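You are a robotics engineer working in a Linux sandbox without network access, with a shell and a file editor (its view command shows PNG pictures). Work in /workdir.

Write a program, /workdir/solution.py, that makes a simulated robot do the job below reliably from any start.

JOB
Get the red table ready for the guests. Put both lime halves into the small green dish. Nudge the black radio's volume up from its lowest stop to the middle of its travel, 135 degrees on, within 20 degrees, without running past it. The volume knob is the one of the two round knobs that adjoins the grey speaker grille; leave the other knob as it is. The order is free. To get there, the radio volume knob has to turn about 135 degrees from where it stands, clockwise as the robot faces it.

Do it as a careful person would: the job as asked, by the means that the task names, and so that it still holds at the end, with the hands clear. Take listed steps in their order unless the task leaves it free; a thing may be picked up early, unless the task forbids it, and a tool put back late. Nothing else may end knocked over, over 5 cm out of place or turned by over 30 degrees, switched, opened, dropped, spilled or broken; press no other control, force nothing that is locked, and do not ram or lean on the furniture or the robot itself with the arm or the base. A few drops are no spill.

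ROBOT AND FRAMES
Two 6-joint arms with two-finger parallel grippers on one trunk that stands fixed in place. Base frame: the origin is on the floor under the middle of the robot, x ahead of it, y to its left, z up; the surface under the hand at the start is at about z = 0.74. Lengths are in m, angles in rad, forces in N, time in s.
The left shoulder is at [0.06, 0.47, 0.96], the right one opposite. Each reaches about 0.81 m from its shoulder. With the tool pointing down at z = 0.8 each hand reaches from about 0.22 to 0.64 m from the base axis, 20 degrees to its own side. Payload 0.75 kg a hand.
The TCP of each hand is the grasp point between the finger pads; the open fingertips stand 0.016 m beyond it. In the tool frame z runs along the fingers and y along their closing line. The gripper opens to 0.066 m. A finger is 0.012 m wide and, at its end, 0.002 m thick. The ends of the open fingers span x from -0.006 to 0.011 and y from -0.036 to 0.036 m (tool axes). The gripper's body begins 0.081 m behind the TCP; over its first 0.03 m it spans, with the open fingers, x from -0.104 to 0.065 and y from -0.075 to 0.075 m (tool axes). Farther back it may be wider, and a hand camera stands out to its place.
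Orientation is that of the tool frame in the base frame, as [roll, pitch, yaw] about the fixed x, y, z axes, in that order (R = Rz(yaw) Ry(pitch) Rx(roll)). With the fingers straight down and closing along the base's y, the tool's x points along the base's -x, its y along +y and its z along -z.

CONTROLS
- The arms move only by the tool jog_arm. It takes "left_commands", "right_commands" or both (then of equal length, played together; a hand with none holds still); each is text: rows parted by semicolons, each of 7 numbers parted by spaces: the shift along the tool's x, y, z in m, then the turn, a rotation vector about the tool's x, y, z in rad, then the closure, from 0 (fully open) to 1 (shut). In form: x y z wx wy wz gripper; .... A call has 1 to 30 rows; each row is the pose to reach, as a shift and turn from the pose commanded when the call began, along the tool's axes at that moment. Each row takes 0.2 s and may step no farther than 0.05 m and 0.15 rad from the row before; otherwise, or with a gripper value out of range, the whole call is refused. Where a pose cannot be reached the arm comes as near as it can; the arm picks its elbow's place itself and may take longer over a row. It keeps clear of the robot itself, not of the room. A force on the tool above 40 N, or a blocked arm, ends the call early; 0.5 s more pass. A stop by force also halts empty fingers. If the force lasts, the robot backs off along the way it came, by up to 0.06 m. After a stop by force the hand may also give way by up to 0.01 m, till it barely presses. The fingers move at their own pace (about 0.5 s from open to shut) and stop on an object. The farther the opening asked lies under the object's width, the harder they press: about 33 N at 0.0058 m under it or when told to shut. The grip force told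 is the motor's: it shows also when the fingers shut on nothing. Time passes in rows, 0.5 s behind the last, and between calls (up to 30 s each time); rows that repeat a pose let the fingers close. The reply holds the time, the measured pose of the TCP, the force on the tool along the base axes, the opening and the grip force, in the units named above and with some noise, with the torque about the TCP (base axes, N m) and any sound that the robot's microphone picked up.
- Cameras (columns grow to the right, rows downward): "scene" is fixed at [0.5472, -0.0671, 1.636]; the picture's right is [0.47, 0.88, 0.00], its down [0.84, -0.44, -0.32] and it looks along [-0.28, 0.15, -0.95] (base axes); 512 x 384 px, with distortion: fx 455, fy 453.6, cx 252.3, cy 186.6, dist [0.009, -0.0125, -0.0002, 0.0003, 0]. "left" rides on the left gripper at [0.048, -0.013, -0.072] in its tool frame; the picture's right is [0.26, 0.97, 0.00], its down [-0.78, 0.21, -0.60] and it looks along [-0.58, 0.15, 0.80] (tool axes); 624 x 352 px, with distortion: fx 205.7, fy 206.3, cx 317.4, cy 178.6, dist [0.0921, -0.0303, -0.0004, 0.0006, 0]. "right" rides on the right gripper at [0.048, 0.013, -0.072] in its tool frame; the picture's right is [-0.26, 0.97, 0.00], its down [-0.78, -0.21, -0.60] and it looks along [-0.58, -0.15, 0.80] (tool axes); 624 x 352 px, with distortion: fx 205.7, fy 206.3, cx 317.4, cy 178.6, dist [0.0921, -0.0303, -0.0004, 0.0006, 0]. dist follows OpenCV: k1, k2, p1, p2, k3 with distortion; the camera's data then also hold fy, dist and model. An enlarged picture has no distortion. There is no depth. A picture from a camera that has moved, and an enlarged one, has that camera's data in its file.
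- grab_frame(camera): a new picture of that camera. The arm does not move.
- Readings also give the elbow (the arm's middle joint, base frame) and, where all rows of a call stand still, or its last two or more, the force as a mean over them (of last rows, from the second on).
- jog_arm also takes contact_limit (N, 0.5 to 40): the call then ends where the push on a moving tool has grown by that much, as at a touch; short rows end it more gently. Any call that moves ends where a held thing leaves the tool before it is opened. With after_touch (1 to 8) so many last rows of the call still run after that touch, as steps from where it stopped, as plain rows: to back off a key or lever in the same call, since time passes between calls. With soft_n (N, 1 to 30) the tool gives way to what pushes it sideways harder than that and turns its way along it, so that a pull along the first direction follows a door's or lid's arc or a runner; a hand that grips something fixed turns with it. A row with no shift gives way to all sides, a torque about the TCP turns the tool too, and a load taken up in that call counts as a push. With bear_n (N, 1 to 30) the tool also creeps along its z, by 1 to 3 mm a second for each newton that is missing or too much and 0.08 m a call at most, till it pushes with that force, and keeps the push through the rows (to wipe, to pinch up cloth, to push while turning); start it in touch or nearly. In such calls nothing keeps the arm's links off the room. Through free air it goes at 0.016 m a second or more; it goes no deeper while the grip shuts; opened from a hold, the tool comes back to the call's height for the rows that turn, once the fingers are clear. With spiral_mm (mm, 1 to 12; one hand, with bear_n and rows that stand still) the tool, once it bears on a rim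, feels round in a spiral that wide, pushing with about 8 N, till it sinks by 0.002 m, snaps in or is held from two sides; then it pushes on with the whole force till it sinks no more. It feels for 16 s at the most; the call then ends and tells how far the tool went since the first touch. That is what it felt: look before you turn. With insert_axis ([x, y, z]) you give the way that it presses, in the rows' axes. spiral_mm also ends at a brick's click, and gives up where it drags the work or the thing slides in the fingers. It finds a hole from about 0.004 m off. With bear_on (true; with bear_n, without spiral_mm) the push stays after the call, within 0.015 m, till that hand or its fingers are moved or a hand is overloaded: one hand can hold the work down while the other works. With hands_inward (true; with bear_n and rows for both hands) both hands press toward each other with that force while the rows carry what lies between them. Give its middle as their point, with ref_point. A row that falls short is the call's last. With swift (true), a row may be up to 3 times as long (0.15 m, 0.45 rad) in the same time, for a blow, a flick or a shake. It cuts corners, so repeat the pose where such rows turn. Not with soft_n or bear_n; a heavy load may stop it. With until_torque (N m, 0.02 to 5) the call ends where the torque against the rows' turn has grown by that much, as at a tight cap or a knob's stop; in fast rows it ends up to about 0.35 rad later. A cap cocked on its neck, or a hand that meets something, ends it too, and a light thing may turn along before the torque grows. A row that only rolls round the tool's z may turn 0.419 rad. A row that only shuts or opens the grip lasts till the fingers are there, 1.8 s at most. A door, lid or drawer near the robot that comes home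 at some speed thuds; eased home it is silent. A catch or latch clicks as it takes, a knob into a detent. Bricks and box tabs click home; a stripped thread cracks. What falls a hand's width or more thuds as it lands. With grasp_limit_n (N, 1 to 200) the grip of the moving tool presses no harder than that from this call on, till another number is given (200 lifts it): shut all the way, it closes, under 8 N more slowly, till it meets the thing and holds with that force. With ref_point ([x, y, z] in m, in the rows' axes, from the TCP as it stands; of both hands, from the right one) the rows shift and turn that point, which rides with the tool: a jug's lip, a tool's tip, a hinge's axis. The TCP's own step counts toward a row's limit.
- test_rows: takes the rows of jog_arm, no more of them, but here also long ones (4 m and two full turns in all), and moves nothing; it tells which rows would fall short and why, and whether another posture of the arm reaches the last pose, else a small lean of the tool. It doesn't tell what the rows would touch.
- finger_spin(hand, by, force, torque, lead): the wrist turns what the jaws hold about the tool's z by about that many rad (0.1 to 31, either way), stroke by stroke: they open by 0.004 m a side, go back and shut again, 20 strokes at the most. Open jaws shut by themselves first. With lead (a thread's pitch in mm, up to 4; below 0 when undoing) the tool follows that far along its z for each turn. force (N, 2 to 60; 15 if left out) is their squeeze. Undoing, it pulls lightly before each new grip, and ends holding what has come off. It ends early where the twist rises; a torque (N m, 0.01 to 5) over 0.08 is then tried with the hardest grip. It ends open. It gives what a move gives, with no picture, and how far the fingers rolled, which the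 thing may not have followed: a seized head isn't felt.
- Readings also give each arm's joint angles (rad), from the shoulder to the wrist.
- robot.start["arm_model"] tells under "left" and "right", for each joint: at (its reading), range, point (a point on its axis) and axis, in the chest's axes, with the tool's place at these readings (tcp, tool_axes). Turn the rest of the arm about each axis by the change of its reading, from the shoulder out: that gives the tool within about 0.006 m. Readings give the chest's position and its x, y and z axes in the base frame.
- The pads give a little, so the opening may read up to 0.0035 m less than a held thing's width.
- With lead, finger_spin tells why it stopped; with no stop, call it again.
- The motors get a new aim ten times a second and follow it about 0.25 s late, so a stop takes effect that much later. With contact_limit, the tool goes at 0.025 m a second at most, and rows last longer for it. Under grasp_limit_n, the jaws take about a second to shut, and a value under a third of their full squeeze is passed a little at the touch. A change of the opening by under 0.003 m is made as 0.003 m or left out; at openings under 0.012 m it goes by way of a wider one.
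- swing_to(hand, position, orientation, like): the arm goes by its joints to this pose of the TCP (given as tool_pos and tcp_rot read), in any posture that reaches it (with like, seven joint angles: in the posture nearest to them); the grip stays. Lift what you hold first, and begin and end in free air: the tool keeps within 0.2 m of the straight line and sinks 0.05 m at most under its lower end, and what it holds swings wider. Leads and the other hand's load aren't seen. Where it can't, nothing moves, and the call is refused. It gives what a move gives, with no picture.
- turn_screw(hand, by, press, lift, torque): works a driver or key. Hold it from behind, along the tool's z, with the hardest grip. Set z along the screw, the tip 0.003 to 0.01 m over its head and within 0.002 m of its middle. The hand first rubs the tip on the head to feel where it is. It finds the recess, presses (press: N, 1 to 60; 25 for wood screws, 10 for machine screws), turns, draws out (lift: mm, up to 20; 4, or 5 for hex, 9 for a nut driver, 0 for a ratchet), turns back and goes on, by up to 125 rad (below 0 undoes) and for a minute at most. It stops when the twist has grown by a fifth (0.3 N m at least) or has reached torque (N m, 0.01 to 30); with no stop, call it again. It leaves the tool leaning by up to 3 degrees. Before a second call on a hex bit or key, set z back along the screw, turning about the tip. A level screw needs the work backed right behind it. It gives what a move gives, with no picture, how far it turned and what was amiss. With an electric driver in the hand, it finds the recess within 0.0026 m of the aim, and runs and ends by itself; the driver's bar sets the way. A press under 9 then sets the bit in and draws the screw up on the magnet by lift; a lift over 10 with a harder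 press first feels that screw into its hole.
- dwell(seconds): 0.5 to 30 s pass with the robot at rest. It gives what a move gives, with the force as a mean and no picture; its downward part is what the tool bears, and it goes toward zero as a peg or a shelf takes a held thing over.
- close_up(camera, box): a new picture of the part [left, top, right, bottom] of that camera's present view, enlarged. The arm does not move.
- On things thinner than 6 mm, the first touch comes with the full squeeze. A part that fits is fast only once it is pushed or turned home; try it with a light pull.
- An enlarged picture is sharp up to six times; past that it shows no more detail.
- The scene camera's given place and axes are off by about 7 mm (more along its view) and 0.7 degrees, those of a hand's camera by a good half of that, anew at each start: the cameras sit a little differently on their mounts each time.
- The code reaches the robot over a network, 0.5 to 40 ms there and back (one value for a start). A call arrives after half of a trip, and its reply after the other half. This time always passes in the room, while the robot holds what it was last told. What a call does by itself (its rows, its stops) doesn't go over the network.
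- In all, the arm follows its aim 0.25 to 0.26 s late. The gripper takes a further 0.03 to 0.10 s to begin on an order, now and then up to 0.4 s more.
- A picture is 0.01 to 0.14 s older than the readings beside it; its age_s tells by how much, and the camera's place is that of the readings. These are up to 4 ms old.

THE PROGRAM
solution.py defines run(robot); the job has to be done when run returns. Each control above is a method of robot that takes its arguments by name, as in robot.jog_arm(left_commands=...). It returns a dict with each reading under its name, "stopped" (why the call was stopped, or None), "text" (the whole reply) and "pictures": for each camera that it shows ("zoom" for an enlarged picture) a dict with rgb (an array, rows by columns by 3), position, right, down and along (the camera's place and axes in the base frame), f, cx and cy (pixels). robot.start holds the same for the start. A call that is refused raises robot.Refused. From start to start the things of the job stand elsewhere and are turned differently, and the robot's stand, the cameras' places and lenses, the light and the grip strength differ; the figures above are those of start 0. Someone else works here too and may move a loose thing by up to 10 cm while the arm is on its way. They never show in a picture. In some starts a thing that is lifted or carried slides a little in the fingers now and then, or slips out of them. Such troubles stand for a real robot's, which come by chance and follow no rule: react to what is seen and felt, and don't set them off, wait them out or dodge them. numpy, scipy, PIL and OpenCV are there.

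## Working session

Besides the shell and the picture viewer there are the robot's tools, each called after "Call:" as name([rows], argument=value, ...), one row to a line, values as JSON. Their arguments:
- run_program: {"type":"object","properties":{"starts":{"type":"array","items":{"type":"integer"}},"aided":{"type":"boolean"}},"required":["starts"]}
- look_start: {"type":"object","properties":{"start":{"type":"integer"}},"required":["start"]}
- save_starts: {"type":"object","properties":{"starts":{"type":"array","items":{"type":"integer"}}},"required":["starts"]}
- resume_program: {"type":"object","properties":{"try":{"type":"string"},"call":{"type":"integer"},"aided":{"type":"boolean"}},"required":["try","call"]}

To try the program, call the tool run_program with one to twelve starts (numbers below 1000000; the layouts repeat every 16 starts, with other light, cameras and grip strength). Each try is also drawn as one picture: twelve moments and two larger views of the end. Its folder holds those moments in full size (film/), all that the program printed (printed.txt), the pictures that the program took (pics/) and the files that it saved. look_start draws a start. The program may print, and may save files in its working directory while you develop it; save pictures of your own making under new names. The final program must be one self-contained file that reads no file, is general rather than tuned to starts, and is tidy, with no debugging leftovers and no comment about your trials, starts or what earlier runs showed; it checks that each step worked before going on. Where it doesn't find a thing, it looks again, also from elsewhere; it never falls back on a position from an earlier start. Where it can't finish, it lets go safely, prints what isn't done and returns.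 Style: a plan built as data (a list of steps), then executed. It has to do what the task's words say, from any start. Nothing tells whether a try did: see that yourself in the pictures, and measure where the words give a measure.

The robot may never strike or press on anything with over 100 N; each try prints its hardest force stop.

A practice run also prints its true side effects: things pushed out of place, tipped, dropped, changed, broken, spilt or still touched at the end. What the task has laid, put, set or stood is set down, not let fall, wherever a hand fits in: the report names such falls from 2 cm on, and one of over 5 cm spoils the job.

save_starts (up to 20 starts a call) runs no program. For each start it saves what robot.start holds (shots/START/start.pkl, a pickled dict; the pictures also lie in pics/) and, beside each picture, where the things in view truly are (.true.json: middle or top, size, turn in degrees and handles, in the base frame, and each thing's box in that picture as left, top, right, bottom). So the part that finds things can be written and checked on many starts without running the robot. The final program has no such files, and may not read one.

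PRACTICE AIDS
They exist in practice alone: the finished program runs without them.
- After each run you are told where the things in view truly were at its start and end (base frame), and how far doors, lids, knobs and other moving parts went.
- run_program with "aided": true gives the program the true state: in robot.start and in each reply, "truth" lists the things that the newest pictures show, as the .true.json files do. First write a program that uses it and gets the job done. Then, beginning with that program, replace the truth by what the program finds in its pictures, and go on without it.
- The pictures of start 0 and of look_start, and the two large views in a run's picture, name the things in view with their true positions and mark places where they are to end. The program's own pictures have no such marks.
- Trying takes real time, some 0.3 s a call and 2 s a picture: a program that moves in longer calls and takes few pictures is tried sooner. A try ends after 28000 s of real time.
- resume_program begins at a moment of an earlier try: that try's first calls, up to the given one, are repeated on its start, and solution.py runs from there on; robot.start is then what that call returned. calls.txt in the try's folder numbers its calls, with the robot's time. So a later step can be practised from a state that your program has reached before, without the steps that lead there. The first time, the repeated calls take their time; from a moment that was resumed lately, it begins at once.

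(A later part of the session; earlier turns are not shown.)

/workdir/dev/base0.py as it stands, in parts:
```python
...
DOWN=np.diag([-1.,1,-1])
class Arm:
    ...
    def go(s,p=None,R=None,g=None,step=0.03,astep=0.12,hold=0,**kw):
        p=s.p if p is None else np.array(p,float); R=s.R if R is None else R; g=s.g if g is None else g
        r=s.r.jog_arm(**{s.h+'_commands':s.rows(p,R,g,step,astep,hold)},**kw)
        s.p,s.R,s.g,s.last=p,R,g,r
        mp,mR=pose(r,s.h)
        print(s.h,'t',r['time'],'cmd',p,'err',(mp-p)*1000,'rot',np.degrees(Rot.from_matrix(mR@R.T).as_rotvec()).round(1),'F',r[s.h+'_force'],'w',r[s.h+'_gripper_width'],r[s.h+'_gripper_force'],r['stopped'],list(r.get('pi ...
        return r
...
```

View /workdir/v.png

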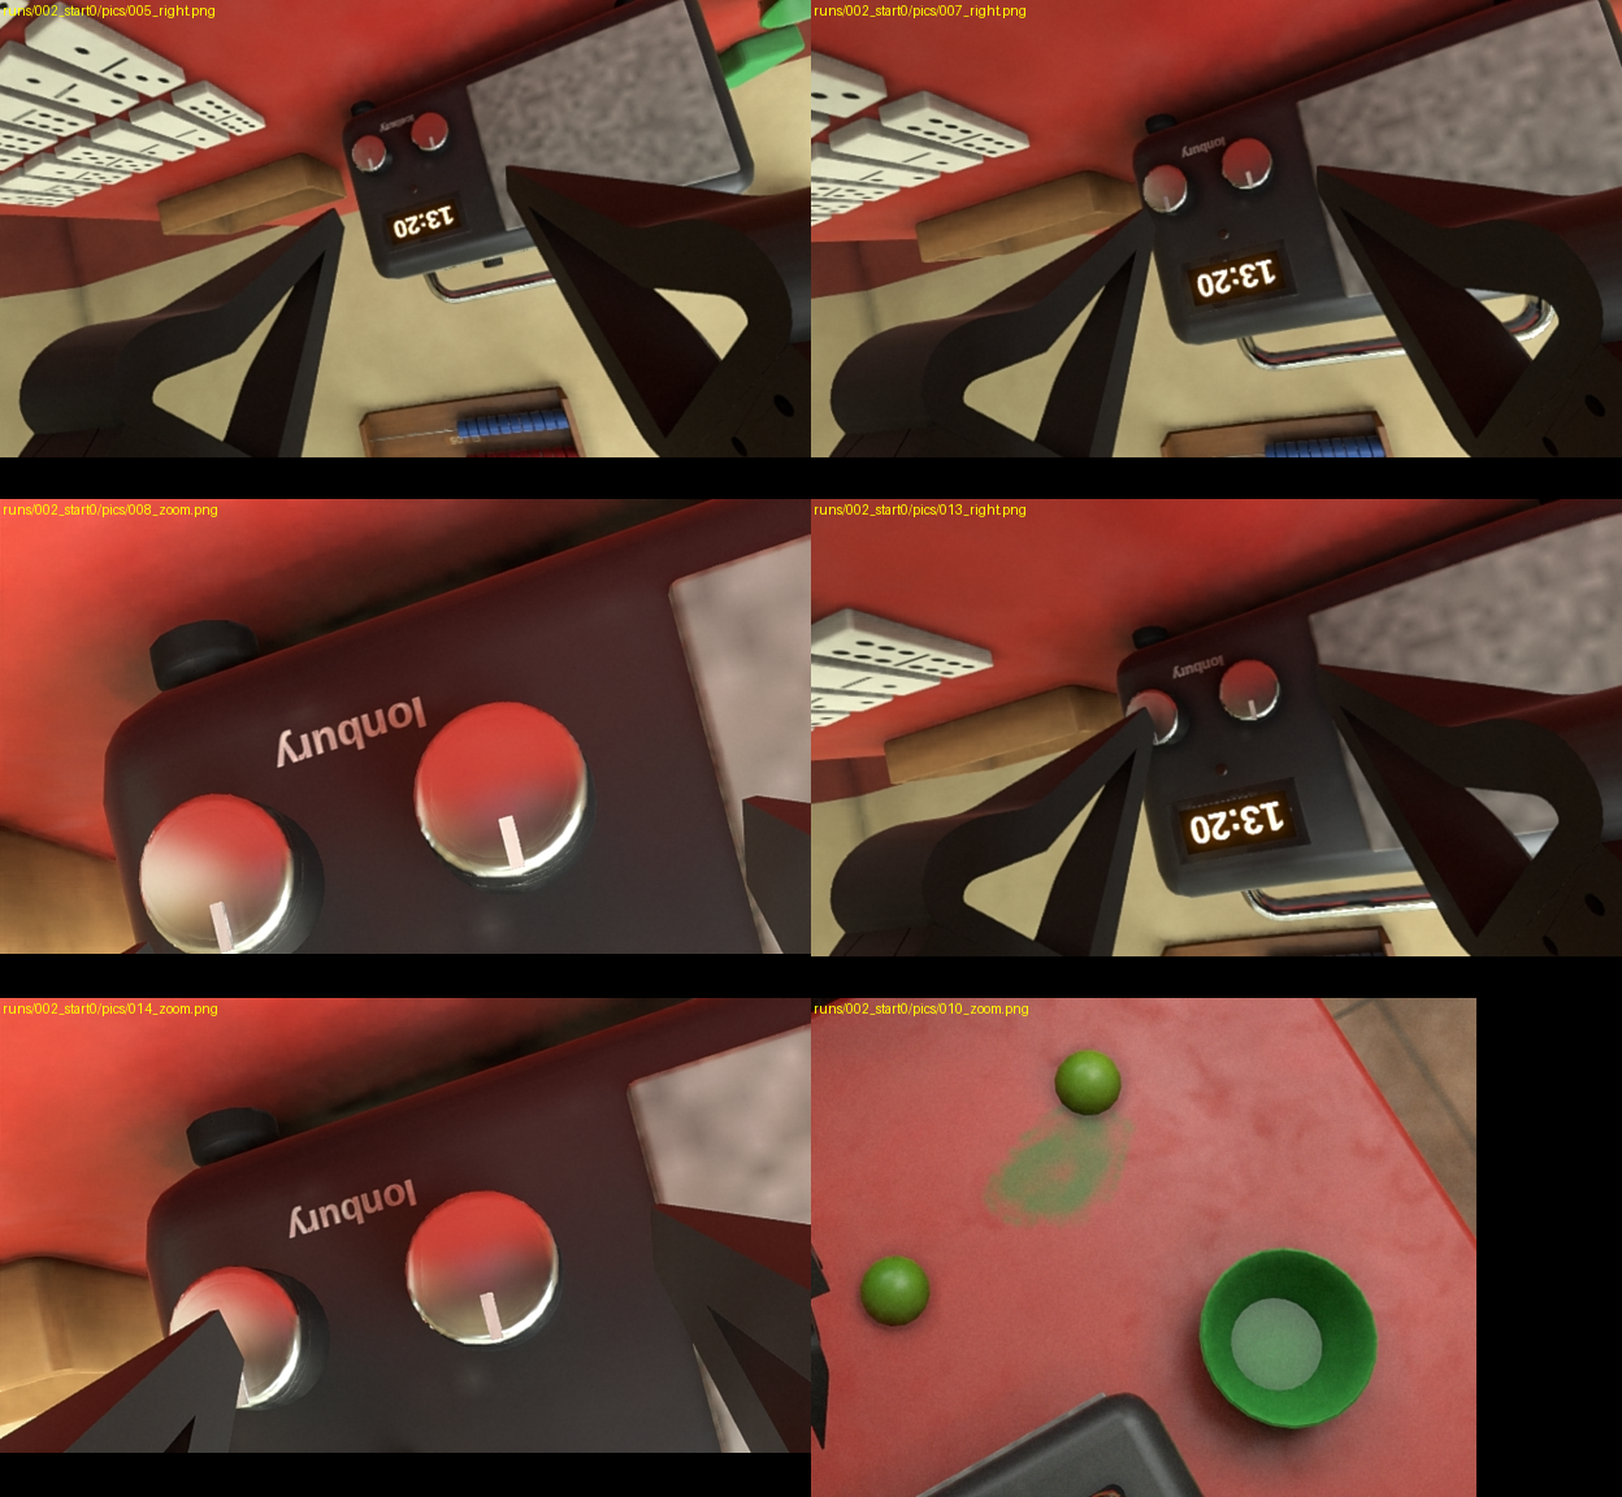

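```bash
cd /workdir; cat > dev/kin.py <<'E'
import numpy as np
from scipy.spatial.transform import Rotation as Rot
def rot(v): return Rot.from_rotvec(v).as_matrix()
class Kin:
    def __init__(s,start,h):
        m=start['arm_model'][h]; k=[i for i in range(7) if np.linalg.norm(m['axis'][i])>0.5]
        s.k=k; c=np.array(start['chest position'])
        s.at=np.array(m['at'])[k]; s.lim=np.array(m['range'])[k]; s.pt=np.array(m['point'])[k]+c
        s.ax=np.array(m['axis'])[k]; s.ax/=np.linalg.norm(s.ax,axis=1)[:,None]
        s.tcp=np.array(m['tcp'])+c; s.R=Rot.from_matrix(np.array(m['tool_axes']).T).as_matrix()
    def fk(s,q,jac=False):
        R=np.eye(3); t=np.zeros(3); A=[];P=[]
        for i in range(6):
            A.append(R@s.ax[i]); P.append(R@s.pt[i]+t)
            Ri=rot(s.ax[i]*(q[i]-s.at[i]))
            t=t+R@(s.pt[i]-Ri@s.pt[i]); R=R@Ri
        p=R@s.tcp+t
        if jac:
            A=np.array(A);P=np.array(P)
            return p,R@s.R,np.vstack([np.cross(A,p-P).T,A.T])
        return p,R@s.R
    def ik(s,p,R,q):
        q=np.array(q,float)
        for i in range(50):
            pp,RR,J=s.fk(q,True)
            e=np.r_[p-pp,Rot.from_matrix(R@RR.T).as_rotvec()]
            if np.linalg.norm(e)<1e-6: break
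            d=np.linalg.solve(J.T@J+1e-6*np.eye(6),J.T@e)
            q+=d*min(1,0.3/np.abs(d).max())
        return q
E
cat dev/base0.py - > solution.py <<'E'
def run(robot):
    s=robot.start
    log=[]
    R=Arm(robot,'right'); L=Arm(robot,'left')
    def rec(A,pic=False):
        r={k:v for k,v in A.last.items() if k not in('truth','pictures')}
        e={'h':A.h,'p':A.p,'R':A.R,'r':r}
        if pic:
            e['pic']=robot.grab_frame(camera=A.h)['pictures'][A.h]
        log.append(e)
    L.go([0.3,0.4,1.0],DOWN); rec(L)
    R.go([0.33,-0.2,0.97],DOWN); rec(R,True)
    R.go([0.33,-0.2,0.87],DOWN); rec(R,True)
    p0=np.array([0.33,-0.2,0.87])
    for ax in range(3):
        for d in [0.002,0.004,0.008,0.012,0.02,0.018,0.016,0.012,0.008,0.004,0,-0.01,0]:
            R.go(p0+np.eye(3)[ax]*d); rec(R)
    R.last=robot.dwell(seconds=2); rec(R)
    k=np.array([0.511,-0.152,0.796])
    Rk=rot([0,-np.radians(55),0])@DOWN
    for d in (0.14,0.08):
        for a in (0,-25,0,25,0):
            Ra=rot([np.radians(a),0,0])@Rk
            R.go(k-d*Ra[:,2],Ra); rec(R,True)
    rng=np.random.default_rng(0)
    for i in range(20):
        Ra=rot(rng.uniform(-.3,.3,3)*[1,1,2])@rot([0,-0.3,0])@DOWN
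        R.go(np.array([0.33,-0.2,0.88])+rng.uniform(-.04,.04,3),Ra); rec(R,i<8)
    pickle.dump({'start':{k:v for k,v in s.items() if k!='pictures'},'log':log},open('log.pkl','wb'))
E
```

```text
(no output)
```

Call:
run_program(starts=[0,8], aided=true)

```text
start 0: the program ran to its end; ended at 87 s after 93 calls; force stops 0; side effects: none; picture: runs/003_start0/film.png
truly, at the start (base frame, m): lime half middle [0.403, -0.054, 0.75], turned -124.0 degrees; lime dish middle [0.537, 0.128, 0.76], turned -73.0 degrees; lime half middle [0.346, 0.11, 0.75], turned 77.0 degrees; radio volume knob middle [0.511, -0.152, 0.796], turned to 0.0 degrees (shut 0.0, open 270.0); radio middle [0.562, -0.1, 0.836], turned -90.0 degrees; radio tuning knob middle [0.511, -0.199, 0.796], turned to 0.0 degrees (shut 0.0, open 270.0); domino 1-3 middle [0.42, -0.286, 0.744], turned 91.0 degrees; domino 3-3 middle [0.36, -0.286, 0.744], turned 87.0 degrees; domino 6-6 middle [0.48, -0.286, 0.744], turned 86.0 degrees; domino 0-4 middle [0.3, -0.286, 0.744], turned 92.0 degrees; domino 1-2 middle [0.42, -0.32, 0.744], turned 93.0 degrees; domino 1-6 middle [0.36, -0.32, 0.744], turned 89.0 degrees; domino 0-1 middle [0.48, -0.32, 0.744], turned 88.0 degrees; domino 4-6 middle [0.3, -0.32, 0.744], turned 94.0 degrees; domino 0-6 middle [0.42, -0.354, 0.744], turned 86.0 degrees; domino 4-5 middle [0.36, -0.354, 0.744], turned 91.0 degrees
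truly, at the end (base frame, m): lime half middle [0.403, -0.054, 0.75], turned -124.0 degrees; lime dish middle [0.537, 0.128, 0.76], turned -73.0 degrees; lime half middle [0.346, 0.11, 0.75], turned 77.0 degrees; radio volume knob middle [0.511, -0.152, 0.796], turned to 0.0 degrees (shut 0.0, open 270.0); domino 0-4 middle [0.3, -0.286, 0.744], turned 92.0 degrees; domino 3-3 middle [0.36, -0.286, 0.744], turned 87.0 degrees; domino 4-6 middle [0.3, -0.32, 0.744], turned 94.0 degrees; domino 1-6 middle [0.36, -0.32, 0.744], turned 89.0 degrees; domino 1-3 middle [0.42, -0.286, 0.744], turned 91.0 degrees; domino 0-0 middle [0.3, -0.354, 0.744], turned 87.0 degrees; domino 1-2 middle [0.42, -0.32, 0.744], turned 93.0 degrees; domino 4-5 middle [0.36, -0.354, 0.744], turned 91.0 degrees; radio tuning knob middle [0.511, -0.199, 0.796], turned to 0.0 degrees (shut 0.0, open 270.0); domino 6-6 middle [0.48, -0.286, 0.744], turned 86.0 degrees; domino 2-4 middle [0.3, -0.388, 0.744], turned 89.0 degrees; domino 0-6 middle [0.42, -0.354, 0.744], turned 86.0 degrees
truly, parts that move: radio volume knob turns from 0 (shut) to 270 (open) degrees: 0 at the start, 0 to 0 on the way, 0 at the end; radio tuning knob turns from 0 (shut) to 270 (open) degrees: 0 at the start, 0 to 0 on the way, 0 at the end
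  2.9317  8.0809] rot [-2.7 -0.1 -0.3] F [-8.2, -8.1, 2.0] w 0.0661 0.2 None []
right t 55.7 cmd [ 0.3041 -0.1709  0.8833] err [ 2.6476  6.0457 -0.3169] rot [-3.4  0.8 -0.8] F [6.3, 10.0, -4.2] w 0.0661 0.1 None []
right t 57.9 cmd [ 0.2999 -0.1864  0.8918] err [-0.2427  6.15    8.3248] rot [-2.4 -0.5  0.4] F [-5.3, -11.3, 0.0] w 0.0661 0.0 None []
right t 60.4 cmd [ 0.3685 -0.1852  0.892 ] err [-1.1668  4.4566 -2.4367] rot [-3.9  1.  -0.3] F [3.2, 2.7, -4.9] w 0.0661 0.0 None []
right t 62.8 cmd [ 0.3477 -0.198   0.8648] err [0.2809 4.5717 7.8806] rot [-2.4 -0.2 -0.3] F [-6.9, -10.6, 0.8] w 0.0661 0.1 None []
right t 65.1 cmd [ 0.3186 -0.1943  0.8657] err [-1.0236  4.3776  4.6504] rot [-2.7 -0.  -0.5] F [-5.8, -5.2, -3.0] w 0.0661 0.0 None []
right t 67.1 cmd [ 0.3612 -0.2218  0.8899] err [0.5781 6.0274 1.045 ] rot [-3.1  0.8 -0.5] F [8.8, 9.3, -2.1] w 0.0661 0.0 None []
right t 68.9 cmd [ 0.3091 -0.1699  0.8447] err [2.1504 2.7813 6.8146] rot [-2.4 -0.4 -0.3] F [-6.6, -11.7, 1.2] w 0.0661 0.1 None []
right t 70.4 cmd [ 0.3537 -0.2215  0.8442] err [-1.4059  4.9486  1.3383] rot [-3.5  1.   0. ] F [5.6, 11.2, -4.6] w 0.0661 0.0 None []
right t 71.7 cmd [ 0.3364 -0.2161  0.8938] err [ 0.0734  2.5043 -2.4596] rot [-3.9  0.9  0.1] F [0.2, -1.0, -8.9] w 0.0661 0.0 None []
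right t 73.3 cmd [ 0.2984 -0.1897  0.9142] err [-0.5396  7.4713  7.1276] rot [-2.5 -0.5 -0.4] F [-8.2, -9.9, -1.6] w 0.0661 0.0 None []
right t 74.2 cmd [ 0.324  -0.1904  0.9196] err [-0.0183  9.6829 -1.3077] rot [-3.9  0.6 -0.4] F [9.6, 12.7, -0.1] w 0.0661 0.0 None []
right t 75.7 cmd [ 0.3298 -0.1977  0.9029] err [-0.2938  8.255   0.6371] rot [-3.5  0.9 -0.2] F [8.7, 11.4, -1.7] w 0.0661 0.0 None []
right t 77.2 cmd [ 0.3646 -0.2308  0.8983] err [-0.8648  7.1054  8.5788] rot [-2.  -0.1 -0.2] F [-9.3, -8.8, -2.0] w 0.0661 0.1 None []
right t 79.3 cmd [ 0.3591 -0.1615  0.9166] err [0.6088 4.6044 6.0232] rot [-2.8 -0.1  0.1] F [-8.9, -10.0, -1.2] w 0.0661 0.1 None []
right t 81.8 cmd [ 0.3558 -0.2016  0.8586] err [ 3.2101  7.801  11.8102] rot [-2.  -0.3 -0.9] F [1.2, 0.5, 4.4] w 0.0661 0.1 None []
right t 84.0 cmd [ 0.3331 -0.2046  0.9145] err [ 0.8852  8.2798 -0.0814] rot [-3.7  0.9  0.2] F [9.8, 10.0, -1.3] w 0.0661 0.1 None []
right t 85.7 cmd [ 0.2923 -0.1825  0.8413] err [2.2308 3.1624 7.3207] rot [-2.1  0.  -0.9] F [-6.6, -11.6, 0.2] w 0.0661 0.1 None []
right t 87.4 cmd [ 0.2953 -0.1727  0.8453] err [ 0.1134  4.5946 -1.1352] rot [-3.7  0.6 -0.2] F [7.1, 11.4, -3.9] w 0.0661 0.0 None []

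start 8: the program ran to its end; ended at 87 s after 93 calls; force stops 0; side effects: none; picture: runs/003_start8/film.png
truly, at the start (base frame, m): lime half middle [0.327, 0.095, 0.75], turned -102.0 degrees; lime dish middle [0.552, 0.196, 0.76], turned 38.0 degrees; lime half middle [0.338, 0.179, 0.75], turned -76.0 degrees; radio volume knob middle [0.561, -0.152, 0.796], turned to 0.0 degrees (shut 0.0, open 270.0); domino 0-4 middle [0.35, -0.286, 0.744], turned 92.0 degrees; radio tuning knob middle [0.561, -0.199, 0.796], turned to 0.0 degrees (shut 0.0, open 270.0); domino 3-3 middle [0.41, -0.286, 0.744], turned 87.0 degrees; radio middle [0.612, -0.1, 0.836], turned -90.0 degrees; domino 4-6 middle [0.35, -0.32, 0.744], turned 94.0 degrees; domino 1-6 middle [0.41, -0.32, 0.744], turned 89.0 degrees; domino 1-3 middle [0.47, -0.286, 0.744], turned 91.0 degrees; domino 0-0 middle [0.35, -0.354, 0.744], turned 87.0 degrees
truly, at the end (base frame, m): lime half middle [0.327, 0.095, 0.75], turned -102.0 degrees; lime dish middle [0.552, 0.196, 0.76], turned 38.0 degrees; lime half middle [0.338, 0.179, 0.75], turned -76.0 degrees; radio volume knob middle [0.561, -0.152, 0.796], turned to 0.0 degrees (shut 0.0, open 270.0); domino 0-4 middle [0.35, -0.286, 0.744], turned 92.0 degrees; domino 4-6 middle [0.35, -0.32, 0.744], turned 94.0 degrees; domino 3-3 middle [0.41, -0.286, 0.744], turned 87.0 degrees; domino 1-6 middle [0.41, -0.32, 0.744], turned 89.0 degrees; domino 0-0 middle [0.35, -0.354, 0.744], turned 87.0 degrees; domino 1-3 middle [0.47, -0.286, 0.744], turned 91.0 degrees; domino 4-5 middle [0.41, -0.354, 0.744], turned 91.0 degrees; domino 2-4 middle [0.35, -0.388, 0.744], turned 89.0 degrees; domino 1-2 middle [0.47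, -0.32, 0.744], turned 93.0 degrees; domino 3-4 middle [0.41, -0.388, 0.744], turned 93.0 degrees; radio tuning knob middle [0.561, -0.199, 0.796], turned to 0.0 degrees (shut 0.0, open 270.0); domino 0-6 middle [0.47, -0.354, 0.744], turned 86.0 degrees
truly, parts that move: radio volume knob turns from 0 (shut) to 270 (open) degrees: 0 at the start, 0 to 0 on the way, 0 at the end; radio tuning knob turns from 0 (shut) to 270 (open) degrees: 0 at the start, 0 to 0 on the way, 0 at the end
-3.   0.1 -0.2] F [-10.2, -9.4, 2.7] w 0.0659 0.1 None []
right t 55.4 cmd [ 0.3041 -0.1709  0.8833] err [ 2.3476  5.5457 -2.3169] rot [-3.6  0.8 -0.7] F [6.9, 11.7, -4.1] w 0.0659 0.0 None []
right t 57.6 cmd [ 0.2999 -0.1864  0.8918] err [-1.3427  5.95    7.2248] rot [-2.4 -0.1  0.5] F [-7.4, -12.9, -1.1] w 0.0659 0.0 None []
right t 60.1 cmd [ 0.3685 -0.1852  0.892 ] err [-0.6668  7.9566 -3.3367] rot [-3.6  0.7 -0.2] F [10.1, 11.4, -2.2] w 0.0659 0.1 None []
right t 62.5 cmd [ 0.3477 -0.198   0.8648] err [-1.1191  3.9717  8.1806] rot [-2.4  0.1 -0.2] F [-6.2, -10.6, 1.6] w 0.0659 0.1 None []
right t 64.9 cmd [ 0.3186 -0.1943  0.8657] err [-2.4236  4.9776  4.6504] rot [-3.   0.1 -0.1] F [-8.9, -7.6, -1.4] w 0.0659 0.0 None []
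right t 66.8 cmd [ 0.3612 -0.2218  0.8899] err [-0.4219  7.0274 -0.655 ] rot [-3.3  1.2 -0.2] F [10.2, 10.1, -4.9] w 0.0659 0.0 None []
right t 68.6 cmd [ 0.3091 -0.1699  0.8447] err [-0.9496  1.8813  7.4146] rot [-2.2 -0.1 -0.5] F [-7.9, -13.8, 0.7] w 0.0659 0.0 None []
right t 70.1 cmd [ 0.3537 -0.2215  0.8442] err [-2.6059  5.0486 -1.1617] rot [-3.5  1.2  0. ] F [7.0, 13.2, -6.0] w 0.0659 0.0 None []
right t 71.5 cmd [ 0.3364 -0.2161  0.8938] err [-2.0266  3.0043 -4.2596] rot [-4.2  1.1  0.1] F [0.6, -1.2, -9.2] w 0.0659 0.0 None []
right t 73.0 cmd [ 0.2984 -0.1897  0.9142] err [-2.7396  7.6713  6.7276] rot [-2.7 -0.3 -0.1] F [-9.6, -12.1, -1.7] w 0.0659 0.0 None []
right t 73.9 cmd [ 0.324  -0.1904  0.9196] err [-1.3183 10.1829 -3.9077] rot [-4.2  0.9 -0.4] F [10.3, 13.6, -1.2] w 0.0659 0.0 None []
right t 75.5 cmd [ 0.3298 -0.1977  0.9029] err [-0.5938  8.055  -1.3629] rot [-3.9  1.3 -0.1] F [8.7, 12.5, -2.8] w 0.0659 0.0 None []
right t 76.8 cmd [ 0.3646 -0.2308  0.8983] err [-2.8648  7.0054 10.1788] rot [-2.3  0.   0.1] F [-10.9, -8.9, -0.8] w 0.0659 0.0 None []
right t 78.9 cmd [ 0.3591 -0.1615  0.9166] err [1.2088 4.4044 6.3232] rot [-2.7  0.2 -0.2] F [-10.4, -11.5, -2.5] w 0.0659 0.1 None []
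right t 81.5 cmd [ 0.3558 -0.2016  0.8586] err [ 2.3101  7.201  12.2102] rot [-1.8 -0.  -0.9] F [2.2, 1.0, 6.1] w 0.0659 0.1 None []
right t 83.6 cmd [ 0.3331 -0.2046  0.9145] err [-0.5148  9.8798 -2.6814] rot [-4.   1.4  0.4] F [11.0, 11.8, -0.7] w 0.0659 0.1 None []
right t 85.5 cmd [ 0.2923 -0.1825  0.8413] err [-0.9692  3.8624  9.1207] rot [-2.3  0.1 -0.6] F [-5.8, -12.9, 1.4] w 0.0659 0.1 None []
right t 87.1 cmd [ 0.2953 -0.1727  0.8453] err [-0.7866  5.0946 -1.8352] rot [-4.2  0.9 -0.1] F [8.2, 12.2, -5.9] w 0.0659 0.0 None []
```

```bash
cd /workdir; ls runs/003_start0; cut -c1-150 runs/003_start0/printed.txt | head -56 | sed 's/ w 0.066.*//; s/right t//'
```

```text
calls.txt
film
film.png
log.pkl
pics
printed.txt
solution.py
left t 2.2 cmd [0.3 0.4 1. ] err [ 2.3 -2.1 -2.7] rot [-0.3  0.7  0.1] F [11.8, -5.2, 4.7]
 3.5 cmd [ 0.33 -0.2   0.97] err [ 1.4  1.9 -5.9] rot [-0.5  0.7  0.1] F [9.6, 10.0, 1.6]
 4.8 cmd [ 0.33 -0.2   0.87] err [2.2 2.5 8.3] rot [ 0.8 -0.6 -0. ] F [0.9, 2.1, 5.9]
 5.6 cmd [ 0.332 -0.2    0.87 ] err [0.7 1.6 6.5] rot [ 0.7 -0.5  0.1] F [-2.6, -0.2, 5.0]
 6.3 cmd [ 0.334 -0.2    0.87 ] err [-0.9  0.9  5.1] rot [ 0.5 -0.3  0.1] F [-7.2, -6.4, 1.8]
 7.1 cmd [ 0.338 -0.2    0.87 ] err [-0.9  1.   4.1] rot [ 0.5 -0.3  0.2] F [-9.7, -7.2, -1.1]
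 7.8 cmd [ 0.342 -0.2    0.87 ] err [-0.7  0.5  4.5] rot [ 0.6 -0.3  0.2] F [-10.2, -7.6, -0.2]
 8.5 cmd [ 0.35 -0.2   0.87] err [-1.3  0.3  4. ] rot [ 0.6 -0.3  0.1] F [-10.1, -8.3, -0.9]
 9.3 cmd [ 0.348 -0.2    0.87 ] err [0.9 0.4 4. ] rot [ 0.6 -0.3  0.1] F [-4.1, -4.9, -0.5]
 10.0 cmd [ 0.346 -0.2    0.87 ] err [2.8 0.4 3.9] rot [ 0.6 -0.3  0.1] F [1.5, 0.3, 1.8]
 10.7 cmd [ 0.342 -0.2    0.87 ] err [2.2 0.8 1.5] rot [0.2 0.  0.2] F [7.4, 4.9, 0.7]
 11.5 cmd [ 0.338 -0.2    0.87 ] err [ 1.9 -0.1 -1.8] rot [-0.1  0.4  0.2] F [8.9, 7.6, -0.4]
 12.2 cmd [ 0.334 -0.2    0.87 ] err [ 0.7 -0.3 -4.7] rot [-0.4  0.7  0.2] F [10.1, 8.9, -2.8]
 12.9 cmd [ 0.33 -0.2   0.87] err [ 1.4  0.3 -5. ] rot [-0.5  0.8  0.1] F [10.4, 10.0, -2.7]
 13.7 cmd [ 0.32 -0.2   0.87] err [ 1.5  0.2 -4. ] rot [-0.4  0.7  0.2] F [10.3, 9.9, -2.9]
 14.4 cmd [ 0.33 -0.2   0.87] err [-0.8 -0.9 -0.5] rot [-0.   0.3  0.1] F [-5.7, -5.2, -3.4]
 15.1 cmd [ 0.33  -0.198  0.87 ] err [-0.6 -2.4  0. ] rot [0.1 0.2 0.1] F [-4.1, -6.5, -3.0]
 15.8 cmd [ 0.33  -0.196  0.87 ] err [-0.6 -1.8  1.7] rot [0.2 0.1 0.1] F [-5.3, -7.2, -3.2]
 16.6 cmd [ 0.33  -0.192  0.87 ] err [-0.2 -2.   4.2] rot [ 0.6 -0.2  0.2] F [-7.8, -8.6, -1.0]
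 17.3 cmd [ 0.33  -0.188  0.87 ] err [ 0.5 -1.6  5.5] rot [ 0.6 -0.3  0.2] F [-8.5, -10.3, -0.2]
 18.0 cmd [ 0.33 -0.18  0.87] err [ 0.1 -1.5  4. ] rot [ 0.6 -0.3  0.1] F [-8.7, -9.2, -0.4]
 18.8 cmd [ 0.33  -0.182  0.87 ] err [0.1 0.6 4. ] rot [ 0.6 -0.3  0.1] F [-4.2, -5.7, -1.1]
 19.5 cmd [ 0.33  -0.184  0.87 ] err [0.6 2.3 4. ] rot [ 0.6 -0.3  0. ] F [1.4, 1.5, 1.3]
 20.3 cmd [ 0.33  -0.188  0.87 ] err [0.5 2.  1.6] rot [0.2 0.1 0.1] F [5.5, 5.5, 0.9]
 21.1 cmd [ 0.33  -0.192  0.87 ] err [-0.8  1.8 -1.4] rot [-0.2  0.4 -0. ] F [8.0, 9.2, -1.2]
 21.8 cmd [ 0.33  -0.196  0.87 ] err [-1.3  1.4 -4.2] rot [-0.5  0.7  0. ] F [9.4, 10.9, -2.4]
 22.5 cmd [ 0.33 -0.2   0.87] err [-1.   1.1 -4.5] rot [-0.6  0.7  0. ] F [10.1, 10.6, -3.1]
 23.2 cmd [ 0.33 -0.21  0.87] err [-0.5  1.5 -4.1] rot [-0.5  0.7  0. ] F [9.1, 10.2, -3.5]
 24.0 cmd [ 0.33 -0.2   0.87] err [-1.8 -2.1 -1.5] rot [-0.1  0.3 -0. ] F [-4.0, -4.3, -5.7]
 24.7 cmd [ 0.33  -0.2    0.872] err [-1.6 -2.2 -2.6] rot [-0.2  0.4  0. ] F [-3.7, -4.1, -5.0]
 25.4 cmd [ 0.33  -0.2    0.874] err [-1.9 -2.1 -3.5] rot [-0.3  0.5  0. ] F [-1.2, -3.5, -4.8]
 26.2 cmd [ 0.33  -0.2    0.878] err [-0.9 -1.3 -5. ] rot [-0.4  0.6  0. ] F [-2.1, -2.4, -6.8]
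 26.9 cmd [ 0.33  -0.2    0.882] err [-2.  -2.2 -8.2] rot [-0.8  0.9 -0. ] F [-0.2, -1.1, -8.0]
 27.6 cmd [ 0.33 -0.2   0.89] err [-1.9 -2.2 -8.2] rot [-0.7  0.9 -0. ] F [0.8, -0.6, -8.7]
 28.4 cmd [ 0.33  -0.2    0.888] err [-1.8 -2.1 -5.9] rot [-0.7  0.8 -0. ] F [2.2, 2.9, -5.0]
 29.1 cmd [ 0.33  -0.2    0.886] err [-1.2 -1.3 -4. ] rot [-0.6  0.7 -0. ] F [2.1, 2.4, -2.4]
 29.8 cmd [ 0.33  -0.2    0.882] err [0.2 0.1 0.3] rot [-0.1  0.2  0. ] F [2.4, 1.7, 0.4]
 30.6 cmd [ 0.33  -0.2    0.878] err [1.1 1.1 3.3] rot [ 0.3 -0.1 -0. ] F [3.9, 4.4, 3.2]
 31.3 cmd [ 0.33  -0.2    0.874] err [1.7 1.8 6.2] rot [ 0.6 -0.5 -0. ] F [2.6, 1.4, 5.6]
 32.0 cmd [ 0.33 -0.2   0.87] err [1.  1.8 7.3] rot [ 0.7 -0.6 -0. ] F [2.7, 0.6, 5.7]
 32.8 cmd [ 0.33 -0.2   0.86] err [1.4 2.2 7. ] rot [ 0.7 -0.6 -0. ] F [1.8, 1.4, 6.2]
 33.5 cmd [ 0.33 -0.2   0.87] err [-1.6 -1.  -3.1] rot [-0.2  0.3  0. ] F [-2.5, -4.0, -5.1]
 38.2 cmd [ 0.3963 -0.152   0.8763] err [1.0813 2.     6.4993] rot [ 1.  -0.2 -0.1] F [1.3, 0.7, 4.6]
 39.6 cmd [ 0.3963 -0.1181  0.8688] err [ 0.5813 -0.2365  5.1228] rot [ 0.8 -0.2 -0. ] F [-4.4, -12.8, 3.6]
 41.0 cmd [ 0.3963 -0.152   0.8763] err [-0.0187  0.8    -5.1007] rot [-0.9  0.3 -0.2] F [4.7, 11.1, -7.1]
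 42.3 cmd [ 0.3963 -0.1859  0.8688] err [ 0.8813  4.6365 -2.9772] rot [-2.1  0.5 -0.2] F [4.1, 9.4, -8.9]
 43.8 cmd [ 0.3963 -0.152   0.8763] err [0.6813 0.9    5.2993] rot [-0.7 -0.   0.1] F [-4.8, -11.3, 2.5]
 44.8 cmd [ 0.4455 -0.152   0.8419] err [-2.2678 -0.1     5.3139] rot [-1.1 -0.2 -0.3] F [-6.6, -8.0, 4.2]
 46.2 cmd [ 0.4455 -0.1326  0.8376] err [0.3322 0.6077 4.4131] rot [-0.7 -0.2 -0.2] F [-5.2, -12.8, 4.1]
 47.6 cmd [ 0.4455 -0.152   0.8419] err [-1.1678  1.3    -7.2861] rot [-2.4  0.6 -0.4] F [5.8, 11.3, -8.8]
 48.9 cmd [ 0.4455 -0.1714  0.8376] err [-0.1678  3.8923 -4.8869] rot [-3.8  0.6 -0.2] F [6.1, 10.0, -9.0]
 50.3 cmd [ 0.4455 -0.152   0.8419] err [0.6322 2.7    6.6139] rot [-2.3  0.2 -0.3] F [-5.9, -10.0, 4.0]
 52.4 cmd [ 0.2913 -0.1749  0.913 ] err [ 0.5778  6.5384 -2.2204] rot [-3.5  0.2  0.2] F [3.7, 7.1, -6.3]
 54.1 cmd [ 0.3648 -0.1747  0.8402] err [-2.2058  2.9317  8.0809] rot [-2.7 -0.1 -0.3] F [-8.2, -8.1, 2.0]
 55.7 cmd [ 0.3041 -0.1709  0.8833] err [ 2.6476  6.0457 -0.3169] rot [-3.4  0.8 -0.8] F [6.3, 10.0, -4.2]
 57.9 cmd [ 0.2999 -0.1864  0.8918] err [-0.2427  6.15    8.3248] rot [-2.4 -0.5  0.4] F [-5.3, -11.3, 0.0]
```

```bash
cd /workdir; cat > dev/an1.py <<'E'
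import pickle,sys,numpy as np
sys.path.insert(0,'dev')
from kin import *
np.set_printoptions(precision=4, suppress=True, linewidth=160)
D=pickle.load(open('runs/003_start0/log.pkl','rb'))
K=Kin(D['start'],'right')
keys=set(D['log'][1]['r'])
for i,e in enumerate(D['log']):
    if e['h']!='right': continue
    r=e['r']; q=np.array(r['right_joint angles'])[K.k]
    p,R=K.fk(q); qc=K.ik(e['p'],e['R'],q)
    ex={k:r[k] for k in r if k not in keys}
    if i in (1,2,7,8,12,13,14,33,34,40,41) or 41<i<54: print(i,r['time'],'fkerr',((p-r['right_tool_pos'])*1000).round(1),'q',q.round(2),'dq',((qc-q)*1000).round(0),ex)
E
python3 dev/an1.py
```

```text
1 3.5 fkerr [ 0.   0.  -0.3] q [0.78 0.14 1.72 0.   1.3  0.78] dq [  0. -22.   8.  -2.  -0.   2.] {}
2 4.8 fkerr [-0.1 -0.  -0.3] q [0.78 0.24 1.9  0.   0.99 0.78] dq [ 0. 14. 10. -2. -8.  2.] {}
7 8.5 fkerr [ 0.  -0.3 -0.6] q [0.75 0.28 1.85 0.   1.   0.74] dq [-0. 14. -9. -4.  5.  3.] {}
8 9.3 fkerr [ 0.1 -0.1 -0.1] q [0.75 0.28 1.85 0.   1.   0.74] dq [ 3. 10. -0. -4.  0.  7.] {}
12 12.2 fkerr [-0.1  0.3 -0.2] q [0.78 0.28 1.89 0.   0.99 0.77] dq [  3. -18.   8.  -4.  -4.   9.] {}
13 12.9 fkerr [-0.1  0.2  0.1] q [0.78 0.27 1.9  0.   0.99 0.78] dq [  3. -21.  12.  -4.  -6.   9.] {}
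14 13.7 fkerr [-0.1 -0.5 -0.3] q [0.8  0.25 1.92 0.   0.98 0.79] dq [  5. -19.  11.  -4.  -8.  11.] {}
33 27.6 fkerr [0.1 0.2 0.3] q [0.78 0.23 1.89 0.   1.04 0.78] dq [  1. -16.  -7.  -2.   4.   2.] {}
34 28.4 fkerr [-0.   0.1  0. ] q [0.78 0.23 1.89 0.   1.04 0.78] dq [  1. -13.  -4.  -2.  -2.   2.] {}
40 32.8 fkerr [ 0.1 -0.4 -0.3] q [0.78 0.26 1.91 0.   0.96 0.78] dq [ 0. 14.  5. -2. -5.  0.] {}
41 33.5 fkerr [-0.  -0.5 -0.7] q [0.78 0.26 1.92 0.   0.98 0.78] dq [ 0. -5. -8. -1.  6.  0.] {}
42 36.0 fkerr [-0.2  0.2 -0.4] q [0.79 0.26 1.91 0.   0.98 0.78] dq [-2. -5. -4. -1.  4.  0.] {'left_mean force': [3.54, -1.15, -0.62], 'right_mean force': [-3.19, -4.0, -4.62]}
43 38.2 fkerr [-0.2 -0.2 -0.4] q [ 1.07  0.36  2.05 -1.45  0.81  2.22] dq [ 1. 13.  4. -7.  4.  2.] {}
44 39.6 fkerr [-0.2  0.2 -0.4] q [ 1.16  0.57  1.74 -1.22  1.12  1.69] dq [ 2. 14. -5.  1.  5. -4.] {}
45 41.0 fkerr [-0.3 -0.  -0.2] q [ 1.08  0.39  2.04 -1.44  0.82  2.21] dq [ -4. -19.  11. -12.  -9.  11.] {}
46 42.3 fkerr [-0.1 -0.5 -0.1] q [ 0.95  0.3   2.3  -2.05  0.65  3.05] dq [-13. -15.  30. -75.   7.  85.] {}
47 43.8 fkerr [ 0.   0.2 -0.1] q [ 1.08  0.37  2.04 -1.44  0.82  2.18] dq [ -2.   7.  11. -22.  -9.  39.] {}
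48 44.8 fkerr [-0.   0.2 -0.3] q [ 0.97  0.51  1.94 -1.55  0.76  2.23] dq [-10.   9.   4. -32. -21.  39.] {}
49 46.2 fkerr [-0.1  0.1 -0.1] q [ 1.05  0.68  1.68 -1.3   1.05  1.69] dq [ -2.   3.   9.  -9. -13.  23.] {}
50 47.6 fkerr [ 0.4 -0.5 -0.3] q [ 0.97  0.55  1.92 -1.53  0.76  2.21] dq [ -8. -27.  26. -48. -21.  60.] {}
51 48.9 fkerr [-0.1  0.4  0. ] q [ 0.87  0.48  2.13 -2.14  0.61  3.05] dq [ -21.  -17.   37. -123.   12.  147.] {}
52 50.3 fkerr [ 0.2 -0.3  0.2] q [ 0.97  0.52  1.92 -1.51  0.76  2.17] dq [ -8.   4.  30. -71. -25.  98.] {}
53 52.4 fkerr [ 0.5  0.1 -0.2] q [ 1.14  0.18  1.93 -0.51  1.08  1.95] dq [-17. -54.  60.   8. -67.   9.] {}
```

```bash
cd /workdir; cat > dev/an2.py <<'E'
import pickle,sys,numpy as np
sys.path.insert(0,'dev')
from kin import *
np.set_printoptions(precision=3, suppress=True, linewidth=160)
for st in (0,8):
    D=pickle.load(open(f'runs/003_start{st}/log.pkl','rb'))
    K=Kin(D['start'],'right')
    T=[];Q=[];QQ=[]
    for i,e in enumerate(D['log']):
        if e['h']!='right': continue
        r=e['r']; q=np.array(r['right_joint angles'])[K.k]
        p,R,J=K.fk(q,True); qc=K.ik(e['p'],e['R'],q)
        T.append(J.T@np.r_[r['right_force'],r['right_wrist_torque']]); Q.append(qc-q); QQ.append(q)
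    T=np.array(T);Q=np.array(Q);QQ=np.array(QQ)
    n=45
    for j in range(6):
        a,b=np.polyfit(Q[:n,j],T[:n,j],1)
        print(st,j,'K',round(a,1),'b',round(b,2),'res mrad',round(np.std(T[:n,j]-a*Q[:n,j]-b)/abs(a)*1000,1),'range tau',T[:,j].min().round(2),T[:,j].max().round(2),'dq',Q[:n,j].min().round(3),Q[:n,j].max().round(3))
    dq=np.diff(QQ,axis=0)
    for j in range(6):
        print(' joint',j,'tau after +',T[1:][dq[:,j]>0.02,j].mean().round(2),T[1:][dq[:,j]>0.02,j].std().round(2),'after -',T[1:][dq[:,j]<-0.02,j].mean().round(2),T[1:][dq[:,j]<-0.02,j].std().round(2))
E
python3 dev/an2.py
```

```text
0 0 K -93.2 b 0.03 res mrad 5.5 range tau -2.82 2.24 dq -0.004 0.007
0 1 K -38.0 b 0.38 res mrad 34.5 range tau -2.22 3.01 dq -0.022 0.017
0 2 K -400.3 b 0.5 res mrad 2.6 range tau -4.66 4.58 dq -0.009 0.012
0 3 K 81.9 b 0.23 res mrad 2.0 range tau -0.53 0.93 dq -0.012 0.001
0 4 K 252.9 b 0.29 res mrad 4.3 range tau -2.79 2.67 dq -0.009 0.006
0 5 K -6.1 b 0.02 res mrad 6.2 range tau -0.1 0.12 dq -0.004 0.013
 joint 0 tau after + -0.78 1.03 after - 0.65 0.97
 joint 1 tau after + -0.16 1.1 after - 1.39 1.08
 joint 2 tau after + -2.7 1.29 after - 3.63 0.78
 joint 3 tau after + 0.26 0.39 after - -0.09 0.47
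 joint 4 tau after + 1.31 1.31 after - -0.97 1.42
 joint 5 tau after + 0.04 0.07 after - -0.03 0.04
8 0 K -107.8 b 0.08 res mrad 5.1 range tau -2.78 2.41 dq -0.007 0.006
8 1 K -51.3 b 0.37 res mrad 27.6 range tau -2.54 3.86 dq -0.025 0.02
8 2 K -435.4 b 0.11 res mrad 4.3 range tau -5.35 5.53 dq -0.013 0.015
8 3 K 33.7 b 0.21 res mrad 5.9 range tau -0.57 1.16 dq -0.02 -0.002
8 4 K 333.4 b 0.38 res mrad 4.0 range tau -3.23 2.97 dq -0.009 0.005
8 5 K -1.0 b -0.02 res mrad 37.7 range tau -0.09 0.1 dq -0.006 0.015
 joint 0 tau after + -0.96 1.04 after - 0.85 1.06
 joint 1 tau after + -0.24 1.27 after - 1.76 1.44
 joint 2 tau after + -3.23 1.42 after - 4.24 1.03
 joint 3 tau after + 0.36 0.4 after - -0.12 0.45
 joint 4 tau after + 1.66 1.2 after - -1.32 1.71
 joint 5 tau after + 0.02 0.06 after - -0.03 0.04
```

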